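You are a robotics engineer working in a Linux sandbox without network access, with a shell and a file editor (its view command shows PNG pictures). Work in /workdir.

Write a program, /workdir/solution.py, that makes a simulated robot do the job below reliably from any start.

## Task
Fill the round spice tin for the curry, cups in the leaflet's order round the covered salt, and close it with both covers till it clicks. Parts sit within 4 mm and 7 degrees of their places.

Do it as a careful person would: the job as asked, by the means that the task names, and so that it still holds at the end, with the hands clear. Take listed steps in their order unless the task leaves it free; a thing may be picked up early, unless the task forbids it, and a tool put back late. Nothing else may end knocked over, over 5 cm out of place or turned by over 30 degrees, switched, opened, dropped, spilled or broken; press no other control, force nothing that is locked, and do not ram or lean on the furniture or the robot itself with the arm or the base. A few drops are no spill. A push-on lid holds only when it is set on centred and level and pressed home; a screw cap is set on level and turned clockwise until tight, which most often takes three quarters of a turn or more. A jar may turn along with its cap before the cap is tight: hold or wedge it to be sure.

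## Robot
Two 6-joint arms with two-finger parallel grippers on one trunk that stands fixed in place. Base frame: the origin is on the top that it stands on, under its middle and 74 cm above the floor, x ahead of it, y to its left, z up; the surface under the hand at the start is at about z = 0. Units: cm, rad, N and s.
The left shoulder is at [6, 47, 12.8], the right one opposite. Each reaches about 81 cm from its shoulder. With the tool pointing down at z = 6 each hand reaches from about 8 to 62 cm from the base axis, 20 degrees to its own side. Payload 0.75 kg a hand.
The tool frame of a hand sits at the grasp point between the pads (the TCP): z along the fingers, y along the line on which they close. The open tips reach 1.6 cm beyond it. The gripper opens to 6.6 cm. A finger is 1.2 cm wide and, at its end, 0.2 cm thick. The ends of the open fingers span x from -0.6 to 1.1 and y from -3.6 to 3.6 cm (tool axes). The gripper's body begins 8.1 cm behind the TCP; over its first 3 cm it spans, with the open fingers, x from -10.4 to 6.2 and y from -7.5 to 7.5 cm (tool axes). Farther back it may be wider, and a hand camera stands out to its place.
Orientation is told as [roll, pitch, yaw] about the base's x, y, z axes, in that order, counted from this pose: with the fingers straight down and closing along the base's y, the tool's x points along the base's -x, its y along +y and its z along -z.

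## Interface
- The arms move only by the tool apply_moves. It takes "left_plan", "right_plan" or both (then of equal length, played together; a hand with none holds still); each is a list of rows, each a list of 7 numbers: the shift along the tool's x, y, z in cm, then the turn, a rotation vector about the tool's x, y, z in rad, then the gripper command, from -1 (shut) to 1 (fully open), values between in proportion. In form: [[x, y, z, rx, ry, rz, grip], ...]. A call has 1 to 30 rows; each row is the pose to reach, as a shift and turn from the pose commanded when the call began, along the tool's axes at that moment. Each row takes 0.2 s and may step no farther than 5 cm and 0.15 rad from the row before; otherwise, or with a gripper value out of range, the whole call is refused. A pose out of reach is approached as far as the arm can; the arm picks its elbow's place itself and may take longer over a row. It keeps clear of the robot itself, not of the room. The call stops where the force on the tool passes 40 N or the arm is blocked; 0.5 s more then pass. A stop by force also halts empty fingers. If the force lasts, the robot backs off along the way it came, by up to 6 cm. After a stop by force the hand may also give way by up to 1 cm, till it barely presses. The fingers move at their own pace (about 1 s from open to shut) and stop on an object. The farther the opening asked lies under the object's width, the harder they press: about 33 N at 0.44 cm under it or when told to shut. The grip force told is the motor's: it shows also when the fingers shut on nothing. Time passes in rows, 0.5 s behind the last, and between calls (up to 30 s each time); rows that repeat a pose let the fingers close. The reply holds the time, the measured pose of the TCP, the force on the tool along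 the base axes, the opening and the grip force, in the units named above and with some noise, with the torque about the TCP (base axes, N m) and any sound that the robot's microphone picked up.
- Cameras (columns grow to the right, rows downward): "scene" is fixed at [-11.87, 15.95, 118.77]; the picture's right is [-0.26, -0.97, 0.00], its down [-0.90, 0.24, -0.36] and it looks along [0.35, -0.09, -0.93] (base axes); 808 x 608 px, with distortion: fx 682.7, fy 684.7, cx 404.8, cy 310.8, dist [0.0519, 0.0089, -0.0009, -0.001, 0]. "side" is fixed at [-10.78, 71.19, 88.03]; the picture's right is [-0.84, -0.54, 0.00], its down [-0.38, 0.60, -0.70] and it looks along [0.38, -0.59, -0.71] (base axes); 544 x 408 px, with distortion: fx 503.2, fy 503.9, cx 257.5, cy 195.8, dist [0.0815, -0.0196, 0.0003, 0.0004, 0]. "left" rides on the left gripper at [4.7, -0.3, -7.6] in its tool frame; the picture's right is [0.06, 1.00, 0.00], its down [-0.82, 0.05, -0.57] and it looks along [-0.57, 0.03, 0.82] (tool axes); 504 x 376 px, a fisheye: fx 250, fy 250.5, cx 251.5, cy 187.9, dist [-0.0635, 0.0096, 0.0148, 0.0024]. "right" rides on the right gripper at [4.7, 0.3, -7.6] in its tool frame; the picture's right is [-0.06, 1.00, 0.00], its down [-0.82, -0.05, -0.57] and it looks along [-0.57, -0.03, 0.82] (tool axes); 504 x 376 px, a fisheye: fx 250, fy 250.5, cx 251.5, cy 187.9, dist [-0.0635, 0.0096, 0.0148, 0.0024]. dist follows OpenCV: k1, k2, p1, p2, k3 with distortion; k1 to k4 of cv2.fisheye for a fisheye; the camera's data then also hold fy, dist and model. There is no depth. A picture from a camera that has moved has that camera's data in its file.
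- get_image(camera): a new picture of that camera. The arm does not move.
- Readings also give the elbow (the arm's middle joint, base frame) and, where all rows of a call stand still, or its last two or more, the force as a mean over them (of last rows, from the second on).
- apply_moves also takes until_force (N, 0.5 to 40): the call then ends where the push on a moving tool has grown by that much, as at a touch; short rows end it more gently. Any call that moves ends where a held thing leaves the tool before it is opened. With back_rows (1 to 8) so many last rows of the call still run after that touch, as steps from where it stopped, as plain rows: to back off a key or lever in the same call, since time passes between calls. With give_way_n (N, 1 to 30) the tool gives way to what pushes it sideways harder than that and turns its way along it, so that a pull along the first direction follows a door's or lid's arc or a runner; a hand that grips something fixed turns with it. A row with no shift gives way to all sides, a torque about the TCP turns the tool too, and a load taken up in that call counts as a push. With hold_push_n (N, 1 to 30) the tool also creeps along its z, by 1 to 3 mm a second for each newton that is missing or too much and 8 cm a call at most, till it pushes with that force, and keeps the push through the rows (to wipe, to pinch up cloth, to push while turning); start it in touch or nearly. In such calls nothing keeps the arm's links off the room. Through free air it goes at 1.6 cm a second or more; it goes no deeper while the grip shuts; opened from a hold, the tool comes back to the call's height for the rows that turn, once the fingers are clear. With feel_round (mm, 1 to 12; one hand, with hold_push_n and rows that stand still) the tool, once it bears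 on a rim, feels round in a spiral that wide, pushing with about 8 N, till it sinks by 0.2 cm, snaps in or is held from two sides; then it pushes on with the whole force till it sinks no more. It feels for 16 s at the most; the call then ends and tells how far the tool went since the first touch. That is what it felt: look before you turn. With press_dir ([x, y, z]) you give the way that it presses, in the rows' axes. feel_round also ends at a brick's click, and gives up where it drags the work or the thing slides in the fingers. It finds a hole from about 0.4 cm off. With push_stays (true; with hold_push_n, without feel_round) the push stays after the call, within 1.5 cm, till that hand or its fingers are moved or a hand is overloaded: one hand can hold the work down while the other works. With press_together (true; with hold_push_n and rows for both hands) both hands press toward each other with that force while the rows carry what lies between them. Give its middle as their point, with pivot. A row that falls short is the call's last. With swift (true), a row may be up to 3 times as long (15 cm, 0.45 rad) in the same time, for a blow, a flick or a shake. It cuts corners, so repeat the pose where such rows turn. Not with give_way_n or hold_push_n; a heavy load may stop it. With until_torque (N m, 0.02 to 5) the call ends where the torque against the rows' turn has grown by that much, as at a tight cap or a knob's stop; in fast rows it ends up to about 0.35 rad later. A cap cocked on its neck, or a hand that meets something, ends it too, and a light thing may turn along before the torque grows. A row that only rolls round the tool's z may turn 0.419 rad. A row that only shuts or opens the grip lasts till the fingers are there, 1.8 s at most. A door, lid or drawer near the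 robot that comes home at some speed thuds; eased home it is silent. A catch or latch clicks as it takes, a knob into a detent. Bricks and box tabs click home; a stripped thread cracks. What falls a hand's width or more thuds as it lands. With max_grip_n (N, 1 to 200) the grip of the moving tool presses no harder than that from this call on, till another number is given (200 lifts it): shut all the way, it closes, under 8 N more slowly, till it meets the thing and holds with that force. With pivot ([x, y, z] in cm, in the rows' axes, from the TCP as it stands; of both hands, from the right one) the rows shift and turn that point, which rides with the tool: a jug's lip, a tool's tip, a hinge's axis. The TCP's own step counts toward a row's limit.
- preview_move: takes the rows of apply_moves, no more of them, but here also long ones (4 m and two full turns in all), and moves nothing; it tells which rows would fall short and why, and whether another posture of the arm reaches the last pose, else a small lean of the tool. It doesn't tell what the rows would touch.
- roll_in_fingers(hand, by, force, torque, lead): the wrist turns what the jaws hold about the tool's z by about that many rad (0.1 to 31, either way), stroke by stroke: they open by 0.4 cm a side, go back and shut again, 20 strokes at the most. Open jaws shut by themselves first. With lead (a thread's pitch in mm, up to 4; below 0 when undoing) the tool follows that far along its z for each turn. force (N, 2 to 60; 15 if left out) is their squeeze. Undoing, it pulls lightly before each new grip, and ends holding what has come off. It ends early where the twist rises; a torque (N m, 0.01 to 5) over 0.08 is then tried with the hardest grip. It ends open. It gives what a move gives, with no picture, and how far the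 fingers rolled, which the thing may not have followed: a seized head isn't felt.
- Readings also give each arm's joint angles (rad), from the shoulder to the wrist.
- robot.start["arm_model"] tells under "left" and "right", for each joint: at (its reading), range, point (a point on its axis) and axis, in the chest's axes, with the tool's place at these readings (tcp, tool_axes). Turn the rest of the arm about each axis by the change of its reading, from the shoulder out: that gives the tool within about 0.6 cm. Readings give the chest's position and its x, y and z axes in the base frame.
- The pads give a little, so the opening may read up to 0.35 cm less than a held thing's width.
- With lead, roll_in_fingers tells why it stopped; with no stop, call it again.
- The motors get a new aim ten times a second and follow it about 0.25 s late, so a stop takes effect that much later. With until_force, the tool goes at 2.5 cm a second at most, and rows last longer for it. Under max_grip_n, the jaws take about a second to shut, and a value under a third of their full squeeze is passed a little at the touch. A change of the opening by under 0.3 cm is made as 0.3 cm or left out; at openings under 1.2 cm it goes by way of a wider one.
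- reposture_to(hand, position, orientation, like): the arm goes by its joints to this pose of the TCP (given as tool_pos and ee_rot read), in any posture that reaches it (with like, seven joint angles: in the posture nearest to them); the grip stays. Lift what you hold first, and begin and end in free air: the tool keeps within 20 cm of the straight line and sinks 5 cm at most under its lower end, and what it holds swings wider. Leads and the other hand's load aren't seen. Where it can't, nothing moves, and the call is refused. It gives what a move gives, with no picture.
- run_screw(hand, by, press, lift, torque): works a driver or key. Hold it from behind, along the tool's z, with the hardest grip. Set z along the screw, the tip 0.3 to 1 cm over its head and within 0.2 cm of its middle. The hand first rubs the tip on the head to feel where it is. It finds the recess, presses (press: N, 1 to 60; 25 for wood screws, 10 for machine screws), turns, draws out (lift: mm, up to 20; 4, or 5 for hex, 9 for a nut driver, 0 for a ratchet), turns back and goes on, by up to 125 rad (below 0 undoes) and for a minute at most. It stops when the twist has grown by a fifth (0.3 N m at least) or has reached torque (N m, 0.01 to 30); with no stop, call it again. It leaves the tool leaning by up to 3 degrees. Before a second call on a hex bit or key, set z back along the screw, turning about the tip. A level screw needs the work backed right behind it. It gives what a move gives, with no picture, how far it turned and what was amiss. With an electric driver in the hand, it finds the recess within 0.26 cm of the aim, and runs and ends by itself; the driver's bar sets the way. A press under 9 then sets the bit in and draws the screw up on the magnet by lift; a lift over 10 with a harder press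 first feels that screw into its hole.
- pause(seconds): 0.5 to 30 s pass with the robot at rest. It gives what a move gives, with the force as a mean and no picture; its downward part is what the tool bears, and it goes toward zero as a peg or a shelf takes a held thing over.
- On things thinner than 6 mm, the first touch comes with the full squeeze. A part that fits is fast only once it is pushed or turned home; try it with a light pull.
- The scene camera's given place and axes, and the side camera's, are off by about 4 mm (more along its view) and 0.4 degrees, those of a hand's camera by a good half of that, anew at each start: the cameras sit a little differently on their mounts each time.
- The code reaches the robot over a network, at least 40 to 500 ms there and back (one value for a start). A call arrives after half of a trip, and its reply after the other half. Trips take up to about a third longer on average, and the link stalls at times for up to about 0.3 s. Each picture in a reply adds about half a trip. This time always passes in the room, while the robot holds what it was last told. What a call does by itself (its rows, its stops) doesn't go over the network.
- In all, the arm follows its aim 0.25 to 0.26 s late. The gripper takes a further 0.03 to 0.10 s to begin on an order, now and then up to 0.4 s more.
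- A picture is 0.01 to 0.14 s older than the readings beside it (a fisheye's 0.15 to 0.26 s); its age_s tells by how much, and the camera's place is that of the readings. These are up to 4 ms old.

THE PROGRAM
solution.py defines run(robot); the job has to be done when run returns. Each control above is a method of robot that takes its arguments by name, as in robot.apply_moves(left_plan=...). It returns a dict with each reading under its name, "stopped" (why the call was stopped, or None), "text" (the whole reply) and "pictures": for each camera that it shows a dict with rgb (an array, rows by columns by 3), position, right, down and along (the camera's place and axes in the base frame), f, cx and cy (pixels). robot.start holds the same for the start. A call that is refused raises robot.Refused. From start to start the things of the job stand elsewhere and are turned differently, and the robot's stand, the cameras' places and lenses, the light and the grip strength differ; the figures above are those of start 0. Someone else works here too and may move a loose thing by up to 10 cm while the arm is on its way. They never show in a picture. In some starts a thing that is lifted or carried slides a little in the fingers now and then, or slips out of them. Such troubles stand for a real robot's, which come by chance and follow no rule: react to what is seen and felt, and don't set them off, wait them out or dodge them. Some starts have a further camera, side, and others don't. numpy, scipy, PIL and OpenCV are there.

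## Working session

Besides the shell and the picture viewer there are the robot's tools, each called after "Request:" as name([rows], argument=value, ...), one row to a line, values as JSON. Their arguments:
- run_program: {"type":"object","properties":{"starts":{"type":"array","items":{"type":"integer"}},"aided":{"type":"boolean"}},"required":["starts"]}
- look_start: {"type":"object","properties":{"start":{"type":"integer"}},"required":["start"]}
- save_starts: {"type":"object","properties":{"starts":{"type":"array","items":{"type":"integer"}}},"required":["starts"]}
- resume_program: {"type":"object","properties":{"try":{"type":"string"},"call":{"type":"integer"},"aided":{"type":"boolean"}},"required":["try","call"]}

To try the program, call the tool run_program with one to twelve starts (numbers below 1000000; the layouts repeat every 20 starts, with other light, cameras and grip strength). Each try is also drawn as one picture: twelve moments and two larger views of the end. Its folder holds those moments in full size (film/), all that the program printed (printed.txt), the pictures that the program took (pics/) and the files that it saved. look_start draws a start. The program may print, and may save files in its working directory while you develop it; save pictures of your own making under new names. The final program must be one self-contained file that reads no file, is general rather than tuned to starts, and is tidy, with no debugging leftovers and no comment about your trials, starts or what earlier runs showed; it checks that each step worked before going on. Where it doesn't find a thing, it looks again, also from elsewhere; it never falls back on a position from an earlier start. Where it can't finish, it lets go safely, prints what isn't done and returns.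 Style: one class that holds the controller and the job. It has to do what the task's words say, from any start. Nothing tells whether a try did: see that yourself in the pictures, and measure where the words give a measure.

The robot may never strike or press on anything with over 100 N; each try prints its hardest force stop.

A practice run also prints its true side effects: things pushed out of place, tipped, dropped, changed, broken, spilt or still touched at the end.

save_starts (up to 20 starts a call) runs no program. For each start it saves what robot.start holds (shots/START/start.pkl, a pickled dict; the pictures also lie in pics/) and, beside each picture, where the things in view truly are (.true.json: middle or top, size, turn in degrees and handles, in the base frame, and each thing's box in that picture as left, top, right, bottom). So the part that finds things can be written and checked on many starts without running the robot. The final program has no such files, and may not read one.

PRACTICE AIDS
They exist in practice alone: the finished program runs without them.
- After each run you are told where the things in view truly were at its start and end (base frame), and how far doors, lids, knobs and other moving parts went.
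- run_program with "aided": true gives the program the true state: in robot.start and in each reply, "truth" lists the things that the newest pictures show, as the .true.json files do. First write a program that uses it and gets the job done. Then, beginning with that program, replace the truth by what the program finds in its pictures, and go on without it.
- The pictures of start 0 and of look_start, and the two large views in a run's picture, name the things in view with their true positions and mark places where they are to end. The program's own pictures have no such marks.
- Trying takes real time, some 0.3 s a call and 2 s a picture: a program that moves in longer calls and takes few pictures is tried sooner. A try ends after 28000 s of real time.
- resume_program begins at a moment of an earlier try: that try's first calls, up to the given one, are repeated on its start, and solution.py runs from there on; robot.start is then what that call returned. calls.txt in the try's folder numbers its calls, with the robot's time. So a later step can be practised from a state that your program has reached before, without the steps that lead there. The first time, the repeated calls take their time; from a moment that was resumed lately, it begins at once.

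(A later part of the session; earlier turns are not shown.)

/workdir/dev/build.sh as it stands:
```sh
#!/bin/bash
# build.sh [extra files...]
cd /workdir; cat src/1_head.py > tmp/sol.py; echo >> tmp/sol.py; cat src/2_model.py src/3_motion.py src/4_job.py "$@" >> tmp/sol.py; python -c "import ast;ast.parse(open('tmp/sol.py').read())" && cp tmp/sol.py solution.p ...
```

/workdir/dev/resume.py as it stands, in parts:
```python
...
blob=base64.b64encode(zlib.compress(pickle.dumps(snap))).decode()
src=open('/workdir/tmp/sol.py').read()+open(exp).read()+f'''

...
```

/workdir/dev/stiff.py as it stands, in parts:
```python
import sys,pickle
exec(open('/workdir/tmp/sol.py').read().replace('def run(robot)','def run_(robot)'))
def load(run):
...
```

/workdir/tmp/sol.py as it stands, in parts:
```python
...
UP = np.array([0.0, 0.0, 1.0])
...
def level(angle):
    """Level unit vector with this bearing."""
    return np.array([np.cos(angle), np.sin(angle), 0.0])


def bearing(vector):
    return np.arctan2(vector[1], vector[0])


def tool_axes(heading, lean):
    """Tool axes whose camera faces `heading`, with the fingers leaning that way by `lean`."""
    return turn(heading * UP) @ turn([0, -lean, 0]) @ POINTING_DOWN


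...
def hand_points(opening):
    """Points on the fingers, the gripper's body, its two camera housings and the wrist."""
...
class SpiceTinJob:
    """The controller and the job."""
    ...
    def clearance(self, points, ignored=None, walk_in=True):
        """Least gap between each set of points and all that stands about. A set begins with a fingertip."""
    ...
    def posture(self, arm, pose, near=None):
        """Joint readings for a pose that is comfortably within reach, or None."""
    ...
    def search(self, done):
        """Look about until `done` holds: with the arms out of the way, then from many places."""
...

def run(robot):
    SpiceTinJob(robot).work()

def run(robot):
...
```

```bash
cd /workdir; cat > dev/t_self.py <<'E'
import pickle,re
exec(open('/workdir/tmp/sol.py').read().replace('def run(robot)','def run_(robot)'))
o=pickle.load(open('/workdir/runs/012_start1/self.pkl','rb'))
start=pickle.load(open('/workdir/shots/1/start.pkl','rb'))
job=SpiceTinJob(Record(start=start)); arm=job.arms['left']; P=hand_points(6.6)
for kind,az,lean,roll,t in o:
    m=re.search(r'row (\d+): ([^;]*)',t)
    if not m: print(kind,az,lean,roll,t[:60]); continue
    k=int(m[1])-2; a=np.radians(az)
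    if kind=='sh': r=24-.5*k; p=arm.shoulder*[1,1,0]+r*level(a)+3.8*UP; R=tool_axes(a+np.radians(roll),np.radians(lean)); c=arm.shoulder
    else: r=20-.5*k; p=r*level(a)+3.8*UP; R=tool_axes(bearing(12*level(a)-arm.shoulder)+np.radians(roll),0); c=np.zeros(3)
    Q=p+P@R.T; d=np.linalg.norm((Q-c)[:,:2],axis=1); i=d.argmin()
    print(kind,az,lean,roll,'r',r,m[2][-14:],'mine %.1f'%job.clearance(Q[None])[0],'nearest %.1f'%d[i],'z %.1f'%Q[i,2],P[i].round(1),job.posture(arm,(p,R)) is not None)
E
python dev/t_self.py
```

```text
sh -90 -20 0 r 11.5 e robot's body mine 0.4 nearest 7.8 z 12.2 [ 6.3  0.  -6.6] True
sh -90 -20 45 r 13.5 e robot's body mine 0.2 nearest 9.2 z 12.2 [ 3.4  7.7 -7.7] True
sh -90 -20 -45 r 15.0 e robot's body mine 0.9 nearest 10.5 z 12.2 [ 3.4 -7.7 -7.7] True
sh -90 -20 90 r 16.0 e robot's body mine 1.5 nearest 8.3 z 12.2 [ 3.4  7.7 -7.7] True
sh -90 -20 -90 r 16.5 e robot's body mine 1.8 nearest 8.8 z 12.2 [ 3.4 -7.7 -7.7] True
sh -90 -20 135 r 17.5 e robot's body mine 0.2 nearest 6.7 z 14.9 [ -3.4   7.7 -13. ] True
sh -90 -20 -135 r 17.0 e robot's body mine -0.3 nearest 6.2 z 14.9 [ -3.4  -7.7 -13. ] True
sh -90 -10 0 r 12.0 e robot's body mine 0.4 nearest 6.9 z 11.4 [ 6.3  0.  -6.6] True
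sh -90 -10 45 r 14.0 e robot's body mine 0.3 nearest 8.2 z 12.0 [ 3.4  7.7 -7.7] True
sh -90 -10 -45 r 16.0 e robot's body mine 1.9 nearest 10.0 z 12.0 [ 3.4 -7.7 -7.7] True
sh -90 -10 90 r 16.5 e robot's body mine 2.0 nearest 8.9 z 17.2 [  3.4   7.7 -13. ] True
sh -90 -10 -90 r 16.5 e robot's body mine 1.8 nearest 8.9 z 17.2 [  3.4  -7.7 -13. ] True
sh -90 -10 135 r 17.0 e robot's body mine 1.2 nearest 7.7 z 16.0 [ -3.4   7.7 -13. ] True
sh -90 -10 -135 r 16.0 e robot's body mine 0.3 nearest 6.8 z 16.0 [ -3.4  -7.7 -13. ] True
sh -90 0 0 r 13.0 e robot's body mine 0.2 nearest 6.7 z 10.4 [ 6.3  0.  -6.6] True
sh -90 0 45 r 15.0 e robot's body mine 1.1 nearest 7.8 z 11.5 [ 3.4  7.7 -7.7] True
sh -90 0 -45 r 16.5 e robot's body mine 2.4 nearest 9.2 z 11.5 [ 3.4 -7.7 -7.7] True
sh -90 0 90 r 16.5 e robot's body mine 2.0 nearest 8.8 z 11.5 [ 0.   7.7 -7.7] True
sh -90 0 -90 r 16.5 e robot's body mine 1.9 nearest 8.8 z 11.5 [ 0.  -7.7 -7.7] True
sh -90 0 135 r 16.5 e robot's body mine 2.7 nearest 9.2 z 11.5 [-3.4  7.7 -7.7] True
sh -90 0 -135 r 15.0 e robot's body mine 1.3 nearest 7.8 z 11.5 [-3.4 -7.7 -7.7] True
sh -90 10 0 r 14.0 e robot's body mine -0.3 nearest 6.2 z 11.6 [ 6.3  0.  -9. ] True
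sh -90 10 45 r 16.0 e robot's body mine 0.3 nearest 6.8 z 16.0 [  3.4   7.7 -13. ] True
sh -90 10 -45 r 17.0 e robot's body mine 1.2 nearest 7.7 z 16.0 [  3.4  -7.7 -13. ] True
sh -90 10 90 r 16.5 e robot's body mine 1.9 nearest 8.9 z 17.2 [ -3.4   7.7 -13. ] True
sh -90 10 -90 r 16.5 e robot's body mine 1.8 nearest 8.9 z 17.2 [ -3.4  -7.7 -13. ] True
sh -90 10 135 r 15.5 e robot's body mine 1.9 nearest 8.8 z 16.1 [-11.    2.4 -10.5] True
sh -90 10 -135 r 14.0 e robot's body mine 0.5 nearest 7.6 z 16.1 [-11.   -2.4 -10.5] True
sh -20 -10 0 r 11.5 e robot's body mine -0.1 nearest 6.4 z 11.4 [ 6.3  0.  -6.6] True
sh -20 -10 45 r 14.5 e robot's body mine 0.6 nearest 8.6 z 12.0 [ 3.4  7.7 -7.7] True
sh -20 -10 -45 r 15.5 e robot's body mine 1.4 nearest 9.5 z 12.0 [ 3.4 -7.7 -7.7] True
sh -20 -10 90 r 16.5 e robot's body mine 2.0 nearest 8.9 z 17.2 [  3.4   7.7 -13. ] True
sh -20 -10 -90 r 16.5 e robot's body mine 1.8 nearest 8.9 z 17.2 [  3.4  -7.7 -13. ] True
sh -20 -10 135 r 17.5 e robot's body mine 1.7 nearest 8.2 z 16.0 [ -3.4   7.7 -13. ] True
sh -20 -10 -135 r 17.0 e robot's body mine 1.2 nearest 7.7 z 16.0 [ -3.4  -7.7 -13. ] True
sh -20 0 0 r 12.5 e robot's body mine -0.3 nearest 6.2 z 10.4 [ 6.3  0.  -6.6] True
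sh -20 0 45 r 16.0 e robot's body mine 2.0 nearest 8.7 z 11.5 [ 3.4  7.7 -7.7] True
sh -20 0 -45 r 16.5 e robot's body mine 2.4 nearest 9.2 z 11.5 [ 3.4 -7.7 -7.7] True
sh -20 0 90 r 16.5 e robot's body mine 2.0 nearest 8.8 z 11.5 [ 0.   7.7 -7.7] True
sh -20 0 -90 r 16.5 e robot's body mine 1.9 nearest 8.8 z 11.5 [ 0.  -7.7 -7.7] True
sh -20 0 135 r 16.5 e robot's body mine 2.7 nearest 9.2 z 11.5 [-3.4  7.7 -7.7] True
sh -20 0 -135 r 15.5 e robot's body mine 1.7 nearest 8.2 z 11.5 [-3.4 -7.7 -7.7] True
sh -130 -10 0 r 14.5 e robot's body mine 2.9 nearest 9.4 z 11.4 [ 6.3  0.  -6.6] True
sh -130 -10 45 r 16.0 e robot's body mine 1.9 nearest 10.0 z 12.0 [ 3.4  7.7 -7.7] True
sh -130 -10 -45 r 16.0 e robot's body mine 1.9 nearest 10.0 z 12.0 [ 3.4 -7.7 -7.7] True
sh -130 -10 90 r 16.5 e robot's body mine 2.0 nearest 8.9 z 17.2 [  3.4   7.7 -13. ] True
sh -130 -10 -90 r 17.0 e robot's body mine 2.3 nearest 9.4 z 17.2 [  3.4  -7.7 -13. ] True
sh -130 -10 135 r 17.0 e robot's body mine 1.2 nearest 7.7 z 16.0 [ -3.4   7.7 -13. ] True
sh -130 -10 -135 r 24.5  the shoulder) mine 8.7 nearest 15.2 z 16.0 [ -3.4  -7.7 -13. ] True
sh -130 0 0 r 15.5 e robot's body mine 2.7 nearest 9.2 z 10.4 [ 6.3  0.  -6.6] True
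sh -130 0 45 r 17.0 e robot's body mine 2.9 nearest 9.6 z 11.5 [ 3.4  7.7 -7.7] True
sh -130 0 -45 r 16.5 e robot's body mine 2.4 nearest 9.2 z 11.5 [ 3.4 -7.7 -7.7] True
sh -130 0 90 r 16.5 e robot's body mine 2.0 nearest 8.8 z 11.5 [ 0.   7.7 -7.7] True
sh -130 0 -90 r 17.0 e robot's body mine 2.3 nearest 9.3 z 11.5 [ 0.  -7.7 -7.7] True
sh -130 0 135 r 16.0 e robot's body mine 2.2 nearest 8.7 z 11.5 [-3.4  7.7 -7.7] True
sh -130 0 -135 r 24.5  the shoulder) mine 9.7 nearest 16.2 z 14.3 [-11.   -2.4 -10.5] True
pole 0 0 0 r 20.5  the other arm mine 7.3 nearest 12.7 z 11.5 [ 3.4 -7.7 -7.7] True
pole 0 0 60 r 20.5  the other arm mine 8.6 nearest 14.3 z 10.4 [ 6.3 -1.2 -6.6] True
pole 0 0 -60 r 20.5  the other arm mine 7.0 nearest 11.3 z 14.3 [-11.   -2.4 -10.5] True
pole 0 0 120 r 20.5  the other arm mine 8.3 nearest 13.7 z 11.5 [ 3.4  7.7 -7.7] True
pole 0 0 -120 r 20.5  the other arm mine 5.9 nearest 9.6 z 14.3 [-11.    2.4 -10.5] True
pole 45 0 0 r 8.5 e robot's body mine -1.8 nearest 2.3 z 11.5 [-3.4 -5.8 -7.7] True
pole 45 0 60 r 9.5 e robot's body mine -2.2 nearest 1.3 z 11.5 [ 3.4 -7.7 -7.7] True
pole 45 0 -60 r 11.5 e robot's body mine -2.7 nearest 0.3 z 14.3 [-11.    2.4 -10.5] True
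pole 45 0 120 r 7.0 e robot's body mine -2.4 nearest 0.6 z 10.4 [ 6.3 -1.2 -6.6] True
pole 45 0 -120 r 9.0 e robot's body mine -2.3 nearest 1.0 z 11.5 [-3.4  7.7 -7.7] True
pole 90 0 0 r 13.0 e robot's body mine -1.2 nearest 1.8 z 14.3 [-11.    2.4 -10.5] True
pole 90 0 60 r 9.0 e robot's body mine -1.5 nearest 2.5 z 11.5 [-3.4 -7.7 -7.7] True
pole 90 0 -60 r 9.5 e robot's body mine -1.8 nearest 1.2 z 11.5 [-3.4  7.7 -7.7] True
pole 90 0 120 r 9.5 e robot's body mine -2.2 nearest 1.2 z 11.5 [ 3.4 -7.7 -7.7] True
pole 90 0 -120 r 9.0 e robot's body mine -1.9 nearest 2.5 z 11.5 [ 3.4  7.7 -7.7] True
```

```bash
cd /workdir
cut -c1-215 runs/011_start3/log.txt | awk '($1>=154 && $1<=171) || ($1>=205 && $1<=212)|| ($1>=340 && $1<=360)'; echo; cut -c1-215 runs/011_start5/log.txt | awk '($1>=196 && $1<=202) || ($1>=222 && $1<=240)'
```

```text
 154  228.4    TEXT {'max_grip_n': 20} [] None
 154  228.4   fingers 0 -> 5.55 17.8 shift [ 0.01 -0.02 -0.04]
 155  231.4   move l 10 by [0.  0.  8.4] err [-0.08  0.14 -0.65] [ 0.8  0.5 -0.2] F [-0.  0. -5.] op 5.55 b [  2 -16  -4   7   0   1]
 156  231.4  look left 5  inn [-0.03  0.01  0.03] HELD 0.83 off [ 0.24 -0.06  3.66] at [20.87  0.86  7.83] tilt [ 0.6 -0.8] true [20.9, 0.6] [7.7, 11.2] 1
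 156  231.4 PUT turmeric [37.08  8.83  0.4 ] head -36
 157  234.7   move l 10 by [16.71  8.12  0.58] err [-0.09 -0.35  0.4 ] [-0.5  0.1 -0.1] F [-7.  8. -3.] op 5.55 b [ -1 -19  14   0 -10   1]
 158  234.7  look left 4  inn [-0.   -0.06  0.06] HELD 0.82 off [ 0.24 -0.05  3.67] at [37.27  8.28  8.84] tilt [0.1 0.6] true [37.3, 8.1] [8.8, 12.2] 1
 159  236.7   move l 4 by [ 0.11  0.41 -2.14] err [ 0.01  0.06 -0.23] [-0.1  0.  -0. ] F [ 2. -3.  2.] op 5.55 b [  0 -18   5  -2  -1   2]
 160  238.4   move l 4 by [-0.01 -0.06 -1.67] err [0.   0.09 0.37] [-0.4 -0.2  0. ] F [ 1. -1.  2.] op 5.55 b [ 2 -7 -2 -2  2  4]
 161  238.4  look left 5  inn [0.03 0.01 0.03] HELD 0.84 off [ 0.25 -0.04  3.68] at [37.43  8.81  5.19] tilt [-0.2  0.5] true [37.4, 8.6] [5.1, 8.6] 1
 162  240.5   move l 4 by [-0.31  0.02 -1.8 ] err [0.25 0.05 0.13] [ 0.2 -0.2 -0.1] F [ 1. -1.  2.] op 5.55 b [  4 -11  10   3  -6   7]
 163  240.5  look left 5  inn [-0.01  0.    0.01] HELD 0.72 off [ 0.24 -0.04  3.68] at [37.37  8.92  3.55] tilt [-0.2 -0.2] true [37.4, 8.7] [3.4, 6.9] 1
 164  242.5   move l 4 by [-0.24 -0.05 -1.55] err [-0.11 -0.04 -0.09] [ 0.1 -0.2  0.1] F [ 1. -1.  2.] op 5.55 b [  1 -10   6   6  -2   0]
 165  242.5  look left 6  inn [ 0.01  0.01 -0.02] HELD 0.83 SLID off [0.26 0.07 3.56] at [37.08  8.93  2.01] tilt [ 0.7 -0.2] true [37.1, 8.6] [1.8, 5.3] 1
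 166  245.0   move l 6 by [-0.01 -0.05 -1.55] err [-0.03  0.02  0.15] [-0.2  0.2  0.1] F [ 3. -2.  9.] op 5.55 b [  1 -10   6   6  -2   0]
 167  246.8   bear 2 [-0.03  0.01  0.16] F [0.83, -0.39, 9.26]
 168  246.8  look left 5  inn [ 0.02 -0.01  0.01] HELD 0.81 off [0.25 0.06 3.59] at [37.1   8.85  0.54] tilt [0.1 0.2] true [37.0, 8.6] [0.4, 3.8] 0
 169  248.6   fingers 6.1 -> 6.12 0.1 shift [-0.06  0.05 -0.27]
 170  251.2   move l 8 by [0.   0.   6.21] err [-0.18  0.04 -0.48] [0.4 0.4 0.2] F [-1.  0. -4.] op 6.12 b [ -1 -16  -1   4   0  -5]
 171  251.2    RELEASED turmeric [37.0, 8.6, 2.1] [0.4, 3.8] tilt 0 tin [42.9, 6.1, 3.3]
 171  251.2  look left 7  inn [ 0.   -0.01 -0.06]
 171  251.2 DONE turmeric off [-0.09 -0.05  0.  ]
 205  300.8    TEXT {'max_grip_n': 20} [] None
 205  300.8   fingers 0 -> 5.43 17.3 shift [ 0.01 -0.02 -0.04]
 206  303.6   move r 9 by [0.  0.  8.4] err [ 0.1  -0.09 -0.55] [-0.3  0.6  0.2] F [-0. -0. -5.] op 5.43 b [  3 -18   3  -7  -2   8]
 207  303.6  look right 1  inn [-0.01  0.01 -0.  ] HELD 0.90 SLID off [0.36 0.15 3.69] at [ 45.77 -21.9    7.92] tilt [ 3.7 -2.1] true [45.9, -22.3] [7.9, 11.3] 0
 208  308.5   move r 18 by [-32.23  22.1    0.49] err [ 0.14 -0.08  0.58] [ 0.4 -1.2 -0.5] F [-0. -2. -3.] op 5.4 b [-2 -5  1 13 -4 -8]
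 209  308.5  look right 4  inn [-0.12 -0.04 -0.03] HELD 0.84 off [0.34 0.16 3.68] at [14.09 -0.07  8.96] tilt [-1.2 -0.4] true [14.2, -0.1] [8.5, 12.4] 6
 210  311.3   move r 8 by [-0.01  0.09 -7.76] err [-0.1  -0.07 -0.15] [0.  0.  0.2] F [-0.  2.  2.] op 5.4 b [-4 -4 -7 13  3 -7]
 211  313.3   move r 5 by [ 0.1   0.07 -1.15] err [-0.04  0.11  0.48] [0.3 0.1 0. ] F [-0.  2.  9.] op 5.4 b [-4 -4 -7 13  3 -7]
 212  314.7   fingers 6.6 -> 6.61 0.0 shift [-0.   -0.1  -0.36]
 340  510.2    TEXT {'max_grip_n': 20} [] None
 340  510.2   fingers 0 -> 2.93 19.1 shift [-0.09 -0.01 -0.16]
 341  513.1   move r 10 by [0.  0.  8.9] err [-0.11 -0.08 -0.58] [-0.1  1.1 -0.4] F [ 0.  0. -6.] op 2.93 b [ -3 -30   0  -6 -10   3]
 342  513.1  look right 0  inn [ 0.02  0.01 -0.01] HELD 0.75 off [ 1.7  -0.08  4.25] at [ 48.65 -45.4    8.29] tilt [0.9 0.2] true [48.4, -45.7] [8.2, 12.7] 1
 342  513.1 PUT domed cover [42.79  6.4   5.6 ] head 55
 343  519.2   move r 23 by [-5.7  51.26  1.8 ] err [ 0.24 -0.14 -0.17] [-0.  -0.2 -0.2] F [ -7. -11.  -5.] op 2.93 b [  1 -30  -6  -4  -3   4]
 344  519.2  look right 0  inn [ 0.04  0.02 -0.01] HELD 0.85 off [ 1.69 -0.08  4.25] at [43.09  6.29  9.92] tilt [-0.2  0. ] true [43.0, 5.9] [9.7, 14.2] 0
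 345  520.9   move r 3 by [-0.27  0.11 -1.22] err [0.   0.18 0.91] [ 0.4 -0.3 -0. ] F [2. 3. 2.] op 2.93 b [ -1 -30  21  -2 -21   1]
 346  520.9  look right 0  inn [ 0.  0. -0.] HELD 0.85 off [ 1.69 -0.08  4.25] at [42.82  6.62  9.61] tilt [-0.3 -0.5] true [42.7, 6.3] [9.4, 13.9] 1
 347  523.0   move r 4 by [-0.   -0.18 -2.31] err [-0.12  0.03 -0.69] [-0.4  0.3  0.1] F [ 0. -0.  1.] op 2.93 b [ -3 -38  17  -3 -18   2]
 348  523.0  look right 0  inn [ 0.  0. -0.] HELD 0.77 SLID off [ 1.69 -0.07  4.38] at [42.66  6.45  6.49] tilt [-0.3 -0.1] true [42.6, 6.0] [6.5, 10.9] 0
 349  525.1   move r 4 by [ 0.16 -0.04 -0.84] err [-0.05  0.09  0.04] [ 0.2 -0.4  0. ] F [3. 5. 3.] op 2.93 b [ -3 -38  17  -3 -18   2]
 350  526.9   bear 2 [0.04 0.15 0.03] F [2.7, 4.6, 8.44]
 351  526.9  look right 0  inn [ 0.  0. -0.] HELD 0.83 off [ 1.7  -0.06  4.38] at [42.83  6.55  5.63] tilt [-0.4 -0.6] true [42.8, 6.1] [5.7, 10.0] 0
 352  528.8   bear 7 [0.08 0.2  0.03] F [4.68, 7.57, 13.48]
 353  530.6   bear 11 [0.07 0.18 0.01] F [5.72, 8.51, 16.5]
 354  532.4   bear 15 [-0.03  0.07 -0.2 ] F [6.18, 9.97, 16.3]
 355  534.1   bear 19 [-0.12 -0.01 -0.48] F [4.64, 7.78, 18.67]
 356  536.2    TEXT {} ['heard: snap'] None
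 356  536.2   bear 23 [-0.1  -0.02 -0.56] F [2.12, 3.7, 21.2]
 357  537.9   bear 0 [-0.08 -0.   -0.59] F [-1.65, -0.01, 6.4]
 358  539.3   fingers 4.5 -> 4.48 0.0 shift [-0.25  0.32 -0.  ]
 359  541.5   move r 6 by [0.   0.   3.87] err [-0.03 -0.18 -0.37] [-0.1  0.1 -0. ] F [-0. -1. -4.] op 4.52 b [ -1 -33  -5  -5  -6   3]
 360  541.5    RELEASED domed cover [42.8, 6.1, 7.7] [5.6, 9.9] tilt 0 tin [42.8, 6.1, 3.3]
 360  541.5  look right 1  inn [-0.02 -0.02  0.01]
 360  541.5 DONE domed cover off [0.01 0.09 0.  ]

 196  292.3    TEXT {'max_grip_n': 20} [] None
 196  292.3   fingers 0 -> 5.42 18.4 shift [ 0.03 -0.03 -0.05]
 197  295.1   move l 9 by [0.  0.  8.4] err [-0.13  0.1  -0.4 ] [ 0.4  0.3 -0. ] F [-0. -0. -5.] op 5.42 b [ -5 -16  -6  11   0  -8]
 198  295.1  look left 6  inn [ 0.02  0.02 -0.04] HELD 0.81 off [ 1.19 -0.05  3.65] at [13.85  0.22  7.95] tilt [ 0.4 -0.5] true [14.0, 0.6] [8.0, 11.4] 0
 198  295.1 PUT split gram [40.18 10.09  0.4 ] head 63
 199  301.7   move l 27 by [26.29 11.25  0.46] err [-0.02 -0.07  0.38] [-0.7  0.1 -0.1] F [-6.  7. -2.] op 5.42 b [ -3 -10  -4   1   1  -2]
 200  301.7  look left 5  inn [-0.1  -0.04 -0.16] HELD 0.99 SLID off [1.17 0.06 3.44] at [39.81  9.72  8.84] tilt [1.4 0.3] true [40.1, 10.3] [8.7, 12.1] 0
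 201  303.8   move l 4 by [ 0.14  0.09 -2.12] err [0.1  0.08 0.13] [-0.3  0.2 -0.1] F [ 1. -1.  2.] op 5.42 b [ 2 -7 -3 -5 -1  6]
 202  305.6   move l 4 by [-0.1  -0.08 -2.03] err [-0.01 -0.01 -0.01] [ 0.2 -0.1  0.1] F [ 1. -1.  2.] op 5.42 b [ 0 -9 -1 -1 -3  2]
 222  333.2    TEXT {'max_grip_n': 20} [] None
 222  333.2   fingers 0 -> 1.25 19.6 shift [ 0.   -0.03 -0.03]
 223  336.2   move r 10 by [0.  0.  8.4] err [-0.1  -0.06 -0.15] [-0.1 -0.1  0.1] F [-0.  1. -4.] op 1.25 b [-11   7  -6  26   4 -23]
 224  336.2  look right 1  inn [ 0.   -0.04  0.05] HELD 0.87 off [ 0.67 -0.08  2.58] at [  7.6  -25.76   8.29] tilt [-0.1  0.1] true [7.5, -25.4] [8.3, 10.2] 0
 224  336.2 PUT salt cover [37.1   4.64  3.3 ] head 59
 225  341.2   move r 19 by [29.4  30.46  0.11] err [ 0.16 -0.22 -0.7 ] [-0.5  1.3  0.4] F [-6. -9. -2.] op 1.25 b [ 0 -7  0  5 -6 -2]
 226  341.2  look right 7  inn [-0.02 -0.2  -0.04] HELD 0.77 SLID off [ 0.74 -0.08  2.86] at [37.2   4.23  7.36] tilt [1.6 1.4] true [37.3, 4.8] [7.5, 9.6] 1
 227  343.1   move r 3 by [-0.18  0.37 -0.08] err [ 0.09 -0.02 -0.23] [-0.   0.1 -0.2] F [ 7. 11.  1.] op 1.25 b [  1 -11   0   4  -4  -3]
 228  343.1  look right 7  inn [-0.01 -0.01 -0.  ] HELD 0.81 off [ 0.74 -0.08  2.86] at [37.19  4.63  7.06] tilt [0.1 0. ] true [37.3, 5.2] [7.2, 9.3] 1
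 229  344.9   move r 3 by [-0.08  0.03 -1.16] err [0.04 0.02 0.25] [ 0.3 -0.4  0.3] F [3. 3. 2.] op 1.25 b [ 1 -6 -3  5  1  2]
 230  344.9  look right 7  inn [ 0.04 -0.01  0.01] HELD 0.76 off [ 0.75 -0.08  2.87] at [37.2   4.69  6.16] tilt [-0.4 -0.3] true [37.3, 5.2] [6.3, 8.4] 2
 231  347.1   move r 4 by [-0.08 -0.01 -1.66] err [-0.03  0.03  0.09] [ 0.2  0.1 -0.1] F [1. 1. 2.] op 1.25 b [ 1 -4 -5  3  3  0]
 232  347.1  look right 7  inn [-0.01  0.01  0.02] HELD 0.48 off [ 0.75 -0.08  2.87] at [37.06  4.71  4.61] tilt [ 0.1 -0.2] true [37.2, 5.2] [4.7, 6.8] 1
 233  349.4   move r 5 by [ 0.04 -0.03 -1.26] err [-0.03  0.03  0.05] [ 0.   0.1 -0.1] F [1. 2. 3.] op 1.25 b [ 1 -4 -5  3  3  0]
 234  351.2   bear 2 [-0.08 -0.05 -0.1 ] F [-3.77, -6.22, 2.89]
 235  351.2  look right 6  inn [-0.   -0.02  0.  ] HELD 1.00 SLID off [ 0.62 -0.07  2.73] at [37.06  4.66  3.37] tilt [0.2 0.2] true [37.1, 5.1] [3.4, 5.4] 1
 236  353.3   bear 7 [-0.03 -0.01  0.03] F [-0.1, 0.58, 10.02]
 237  355.1   bear 11 [-0.04 -0.06  0.03] F [-1.82, -2.01, 10.12]
 238  356.9   bear 15 [-0.04 -0.1  -0.01] F [4.31, 7.72, 15.99]
 239  358.7   bear 19 [-0.07 -0.15 -0.14] F [2.59, 4.53, 16.7]
 240  360.5    TEXT {} ['heard: snap'] None
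 240  360.5   bear 23 [-0.08 -0.17 -0.24] F [4.63, 7.98, 24.5]
```

```bash
cd /workdir; dev/build.sh dev/debug.py; python dev/replay.py runs/011_start3 156 165 207 209 >/dev/null; cp tmp/a.png tmp/b.png;  python dev/replay.py runs/011_start5 198 200 226 232 >/dev/null
```

```text
(no output)
```

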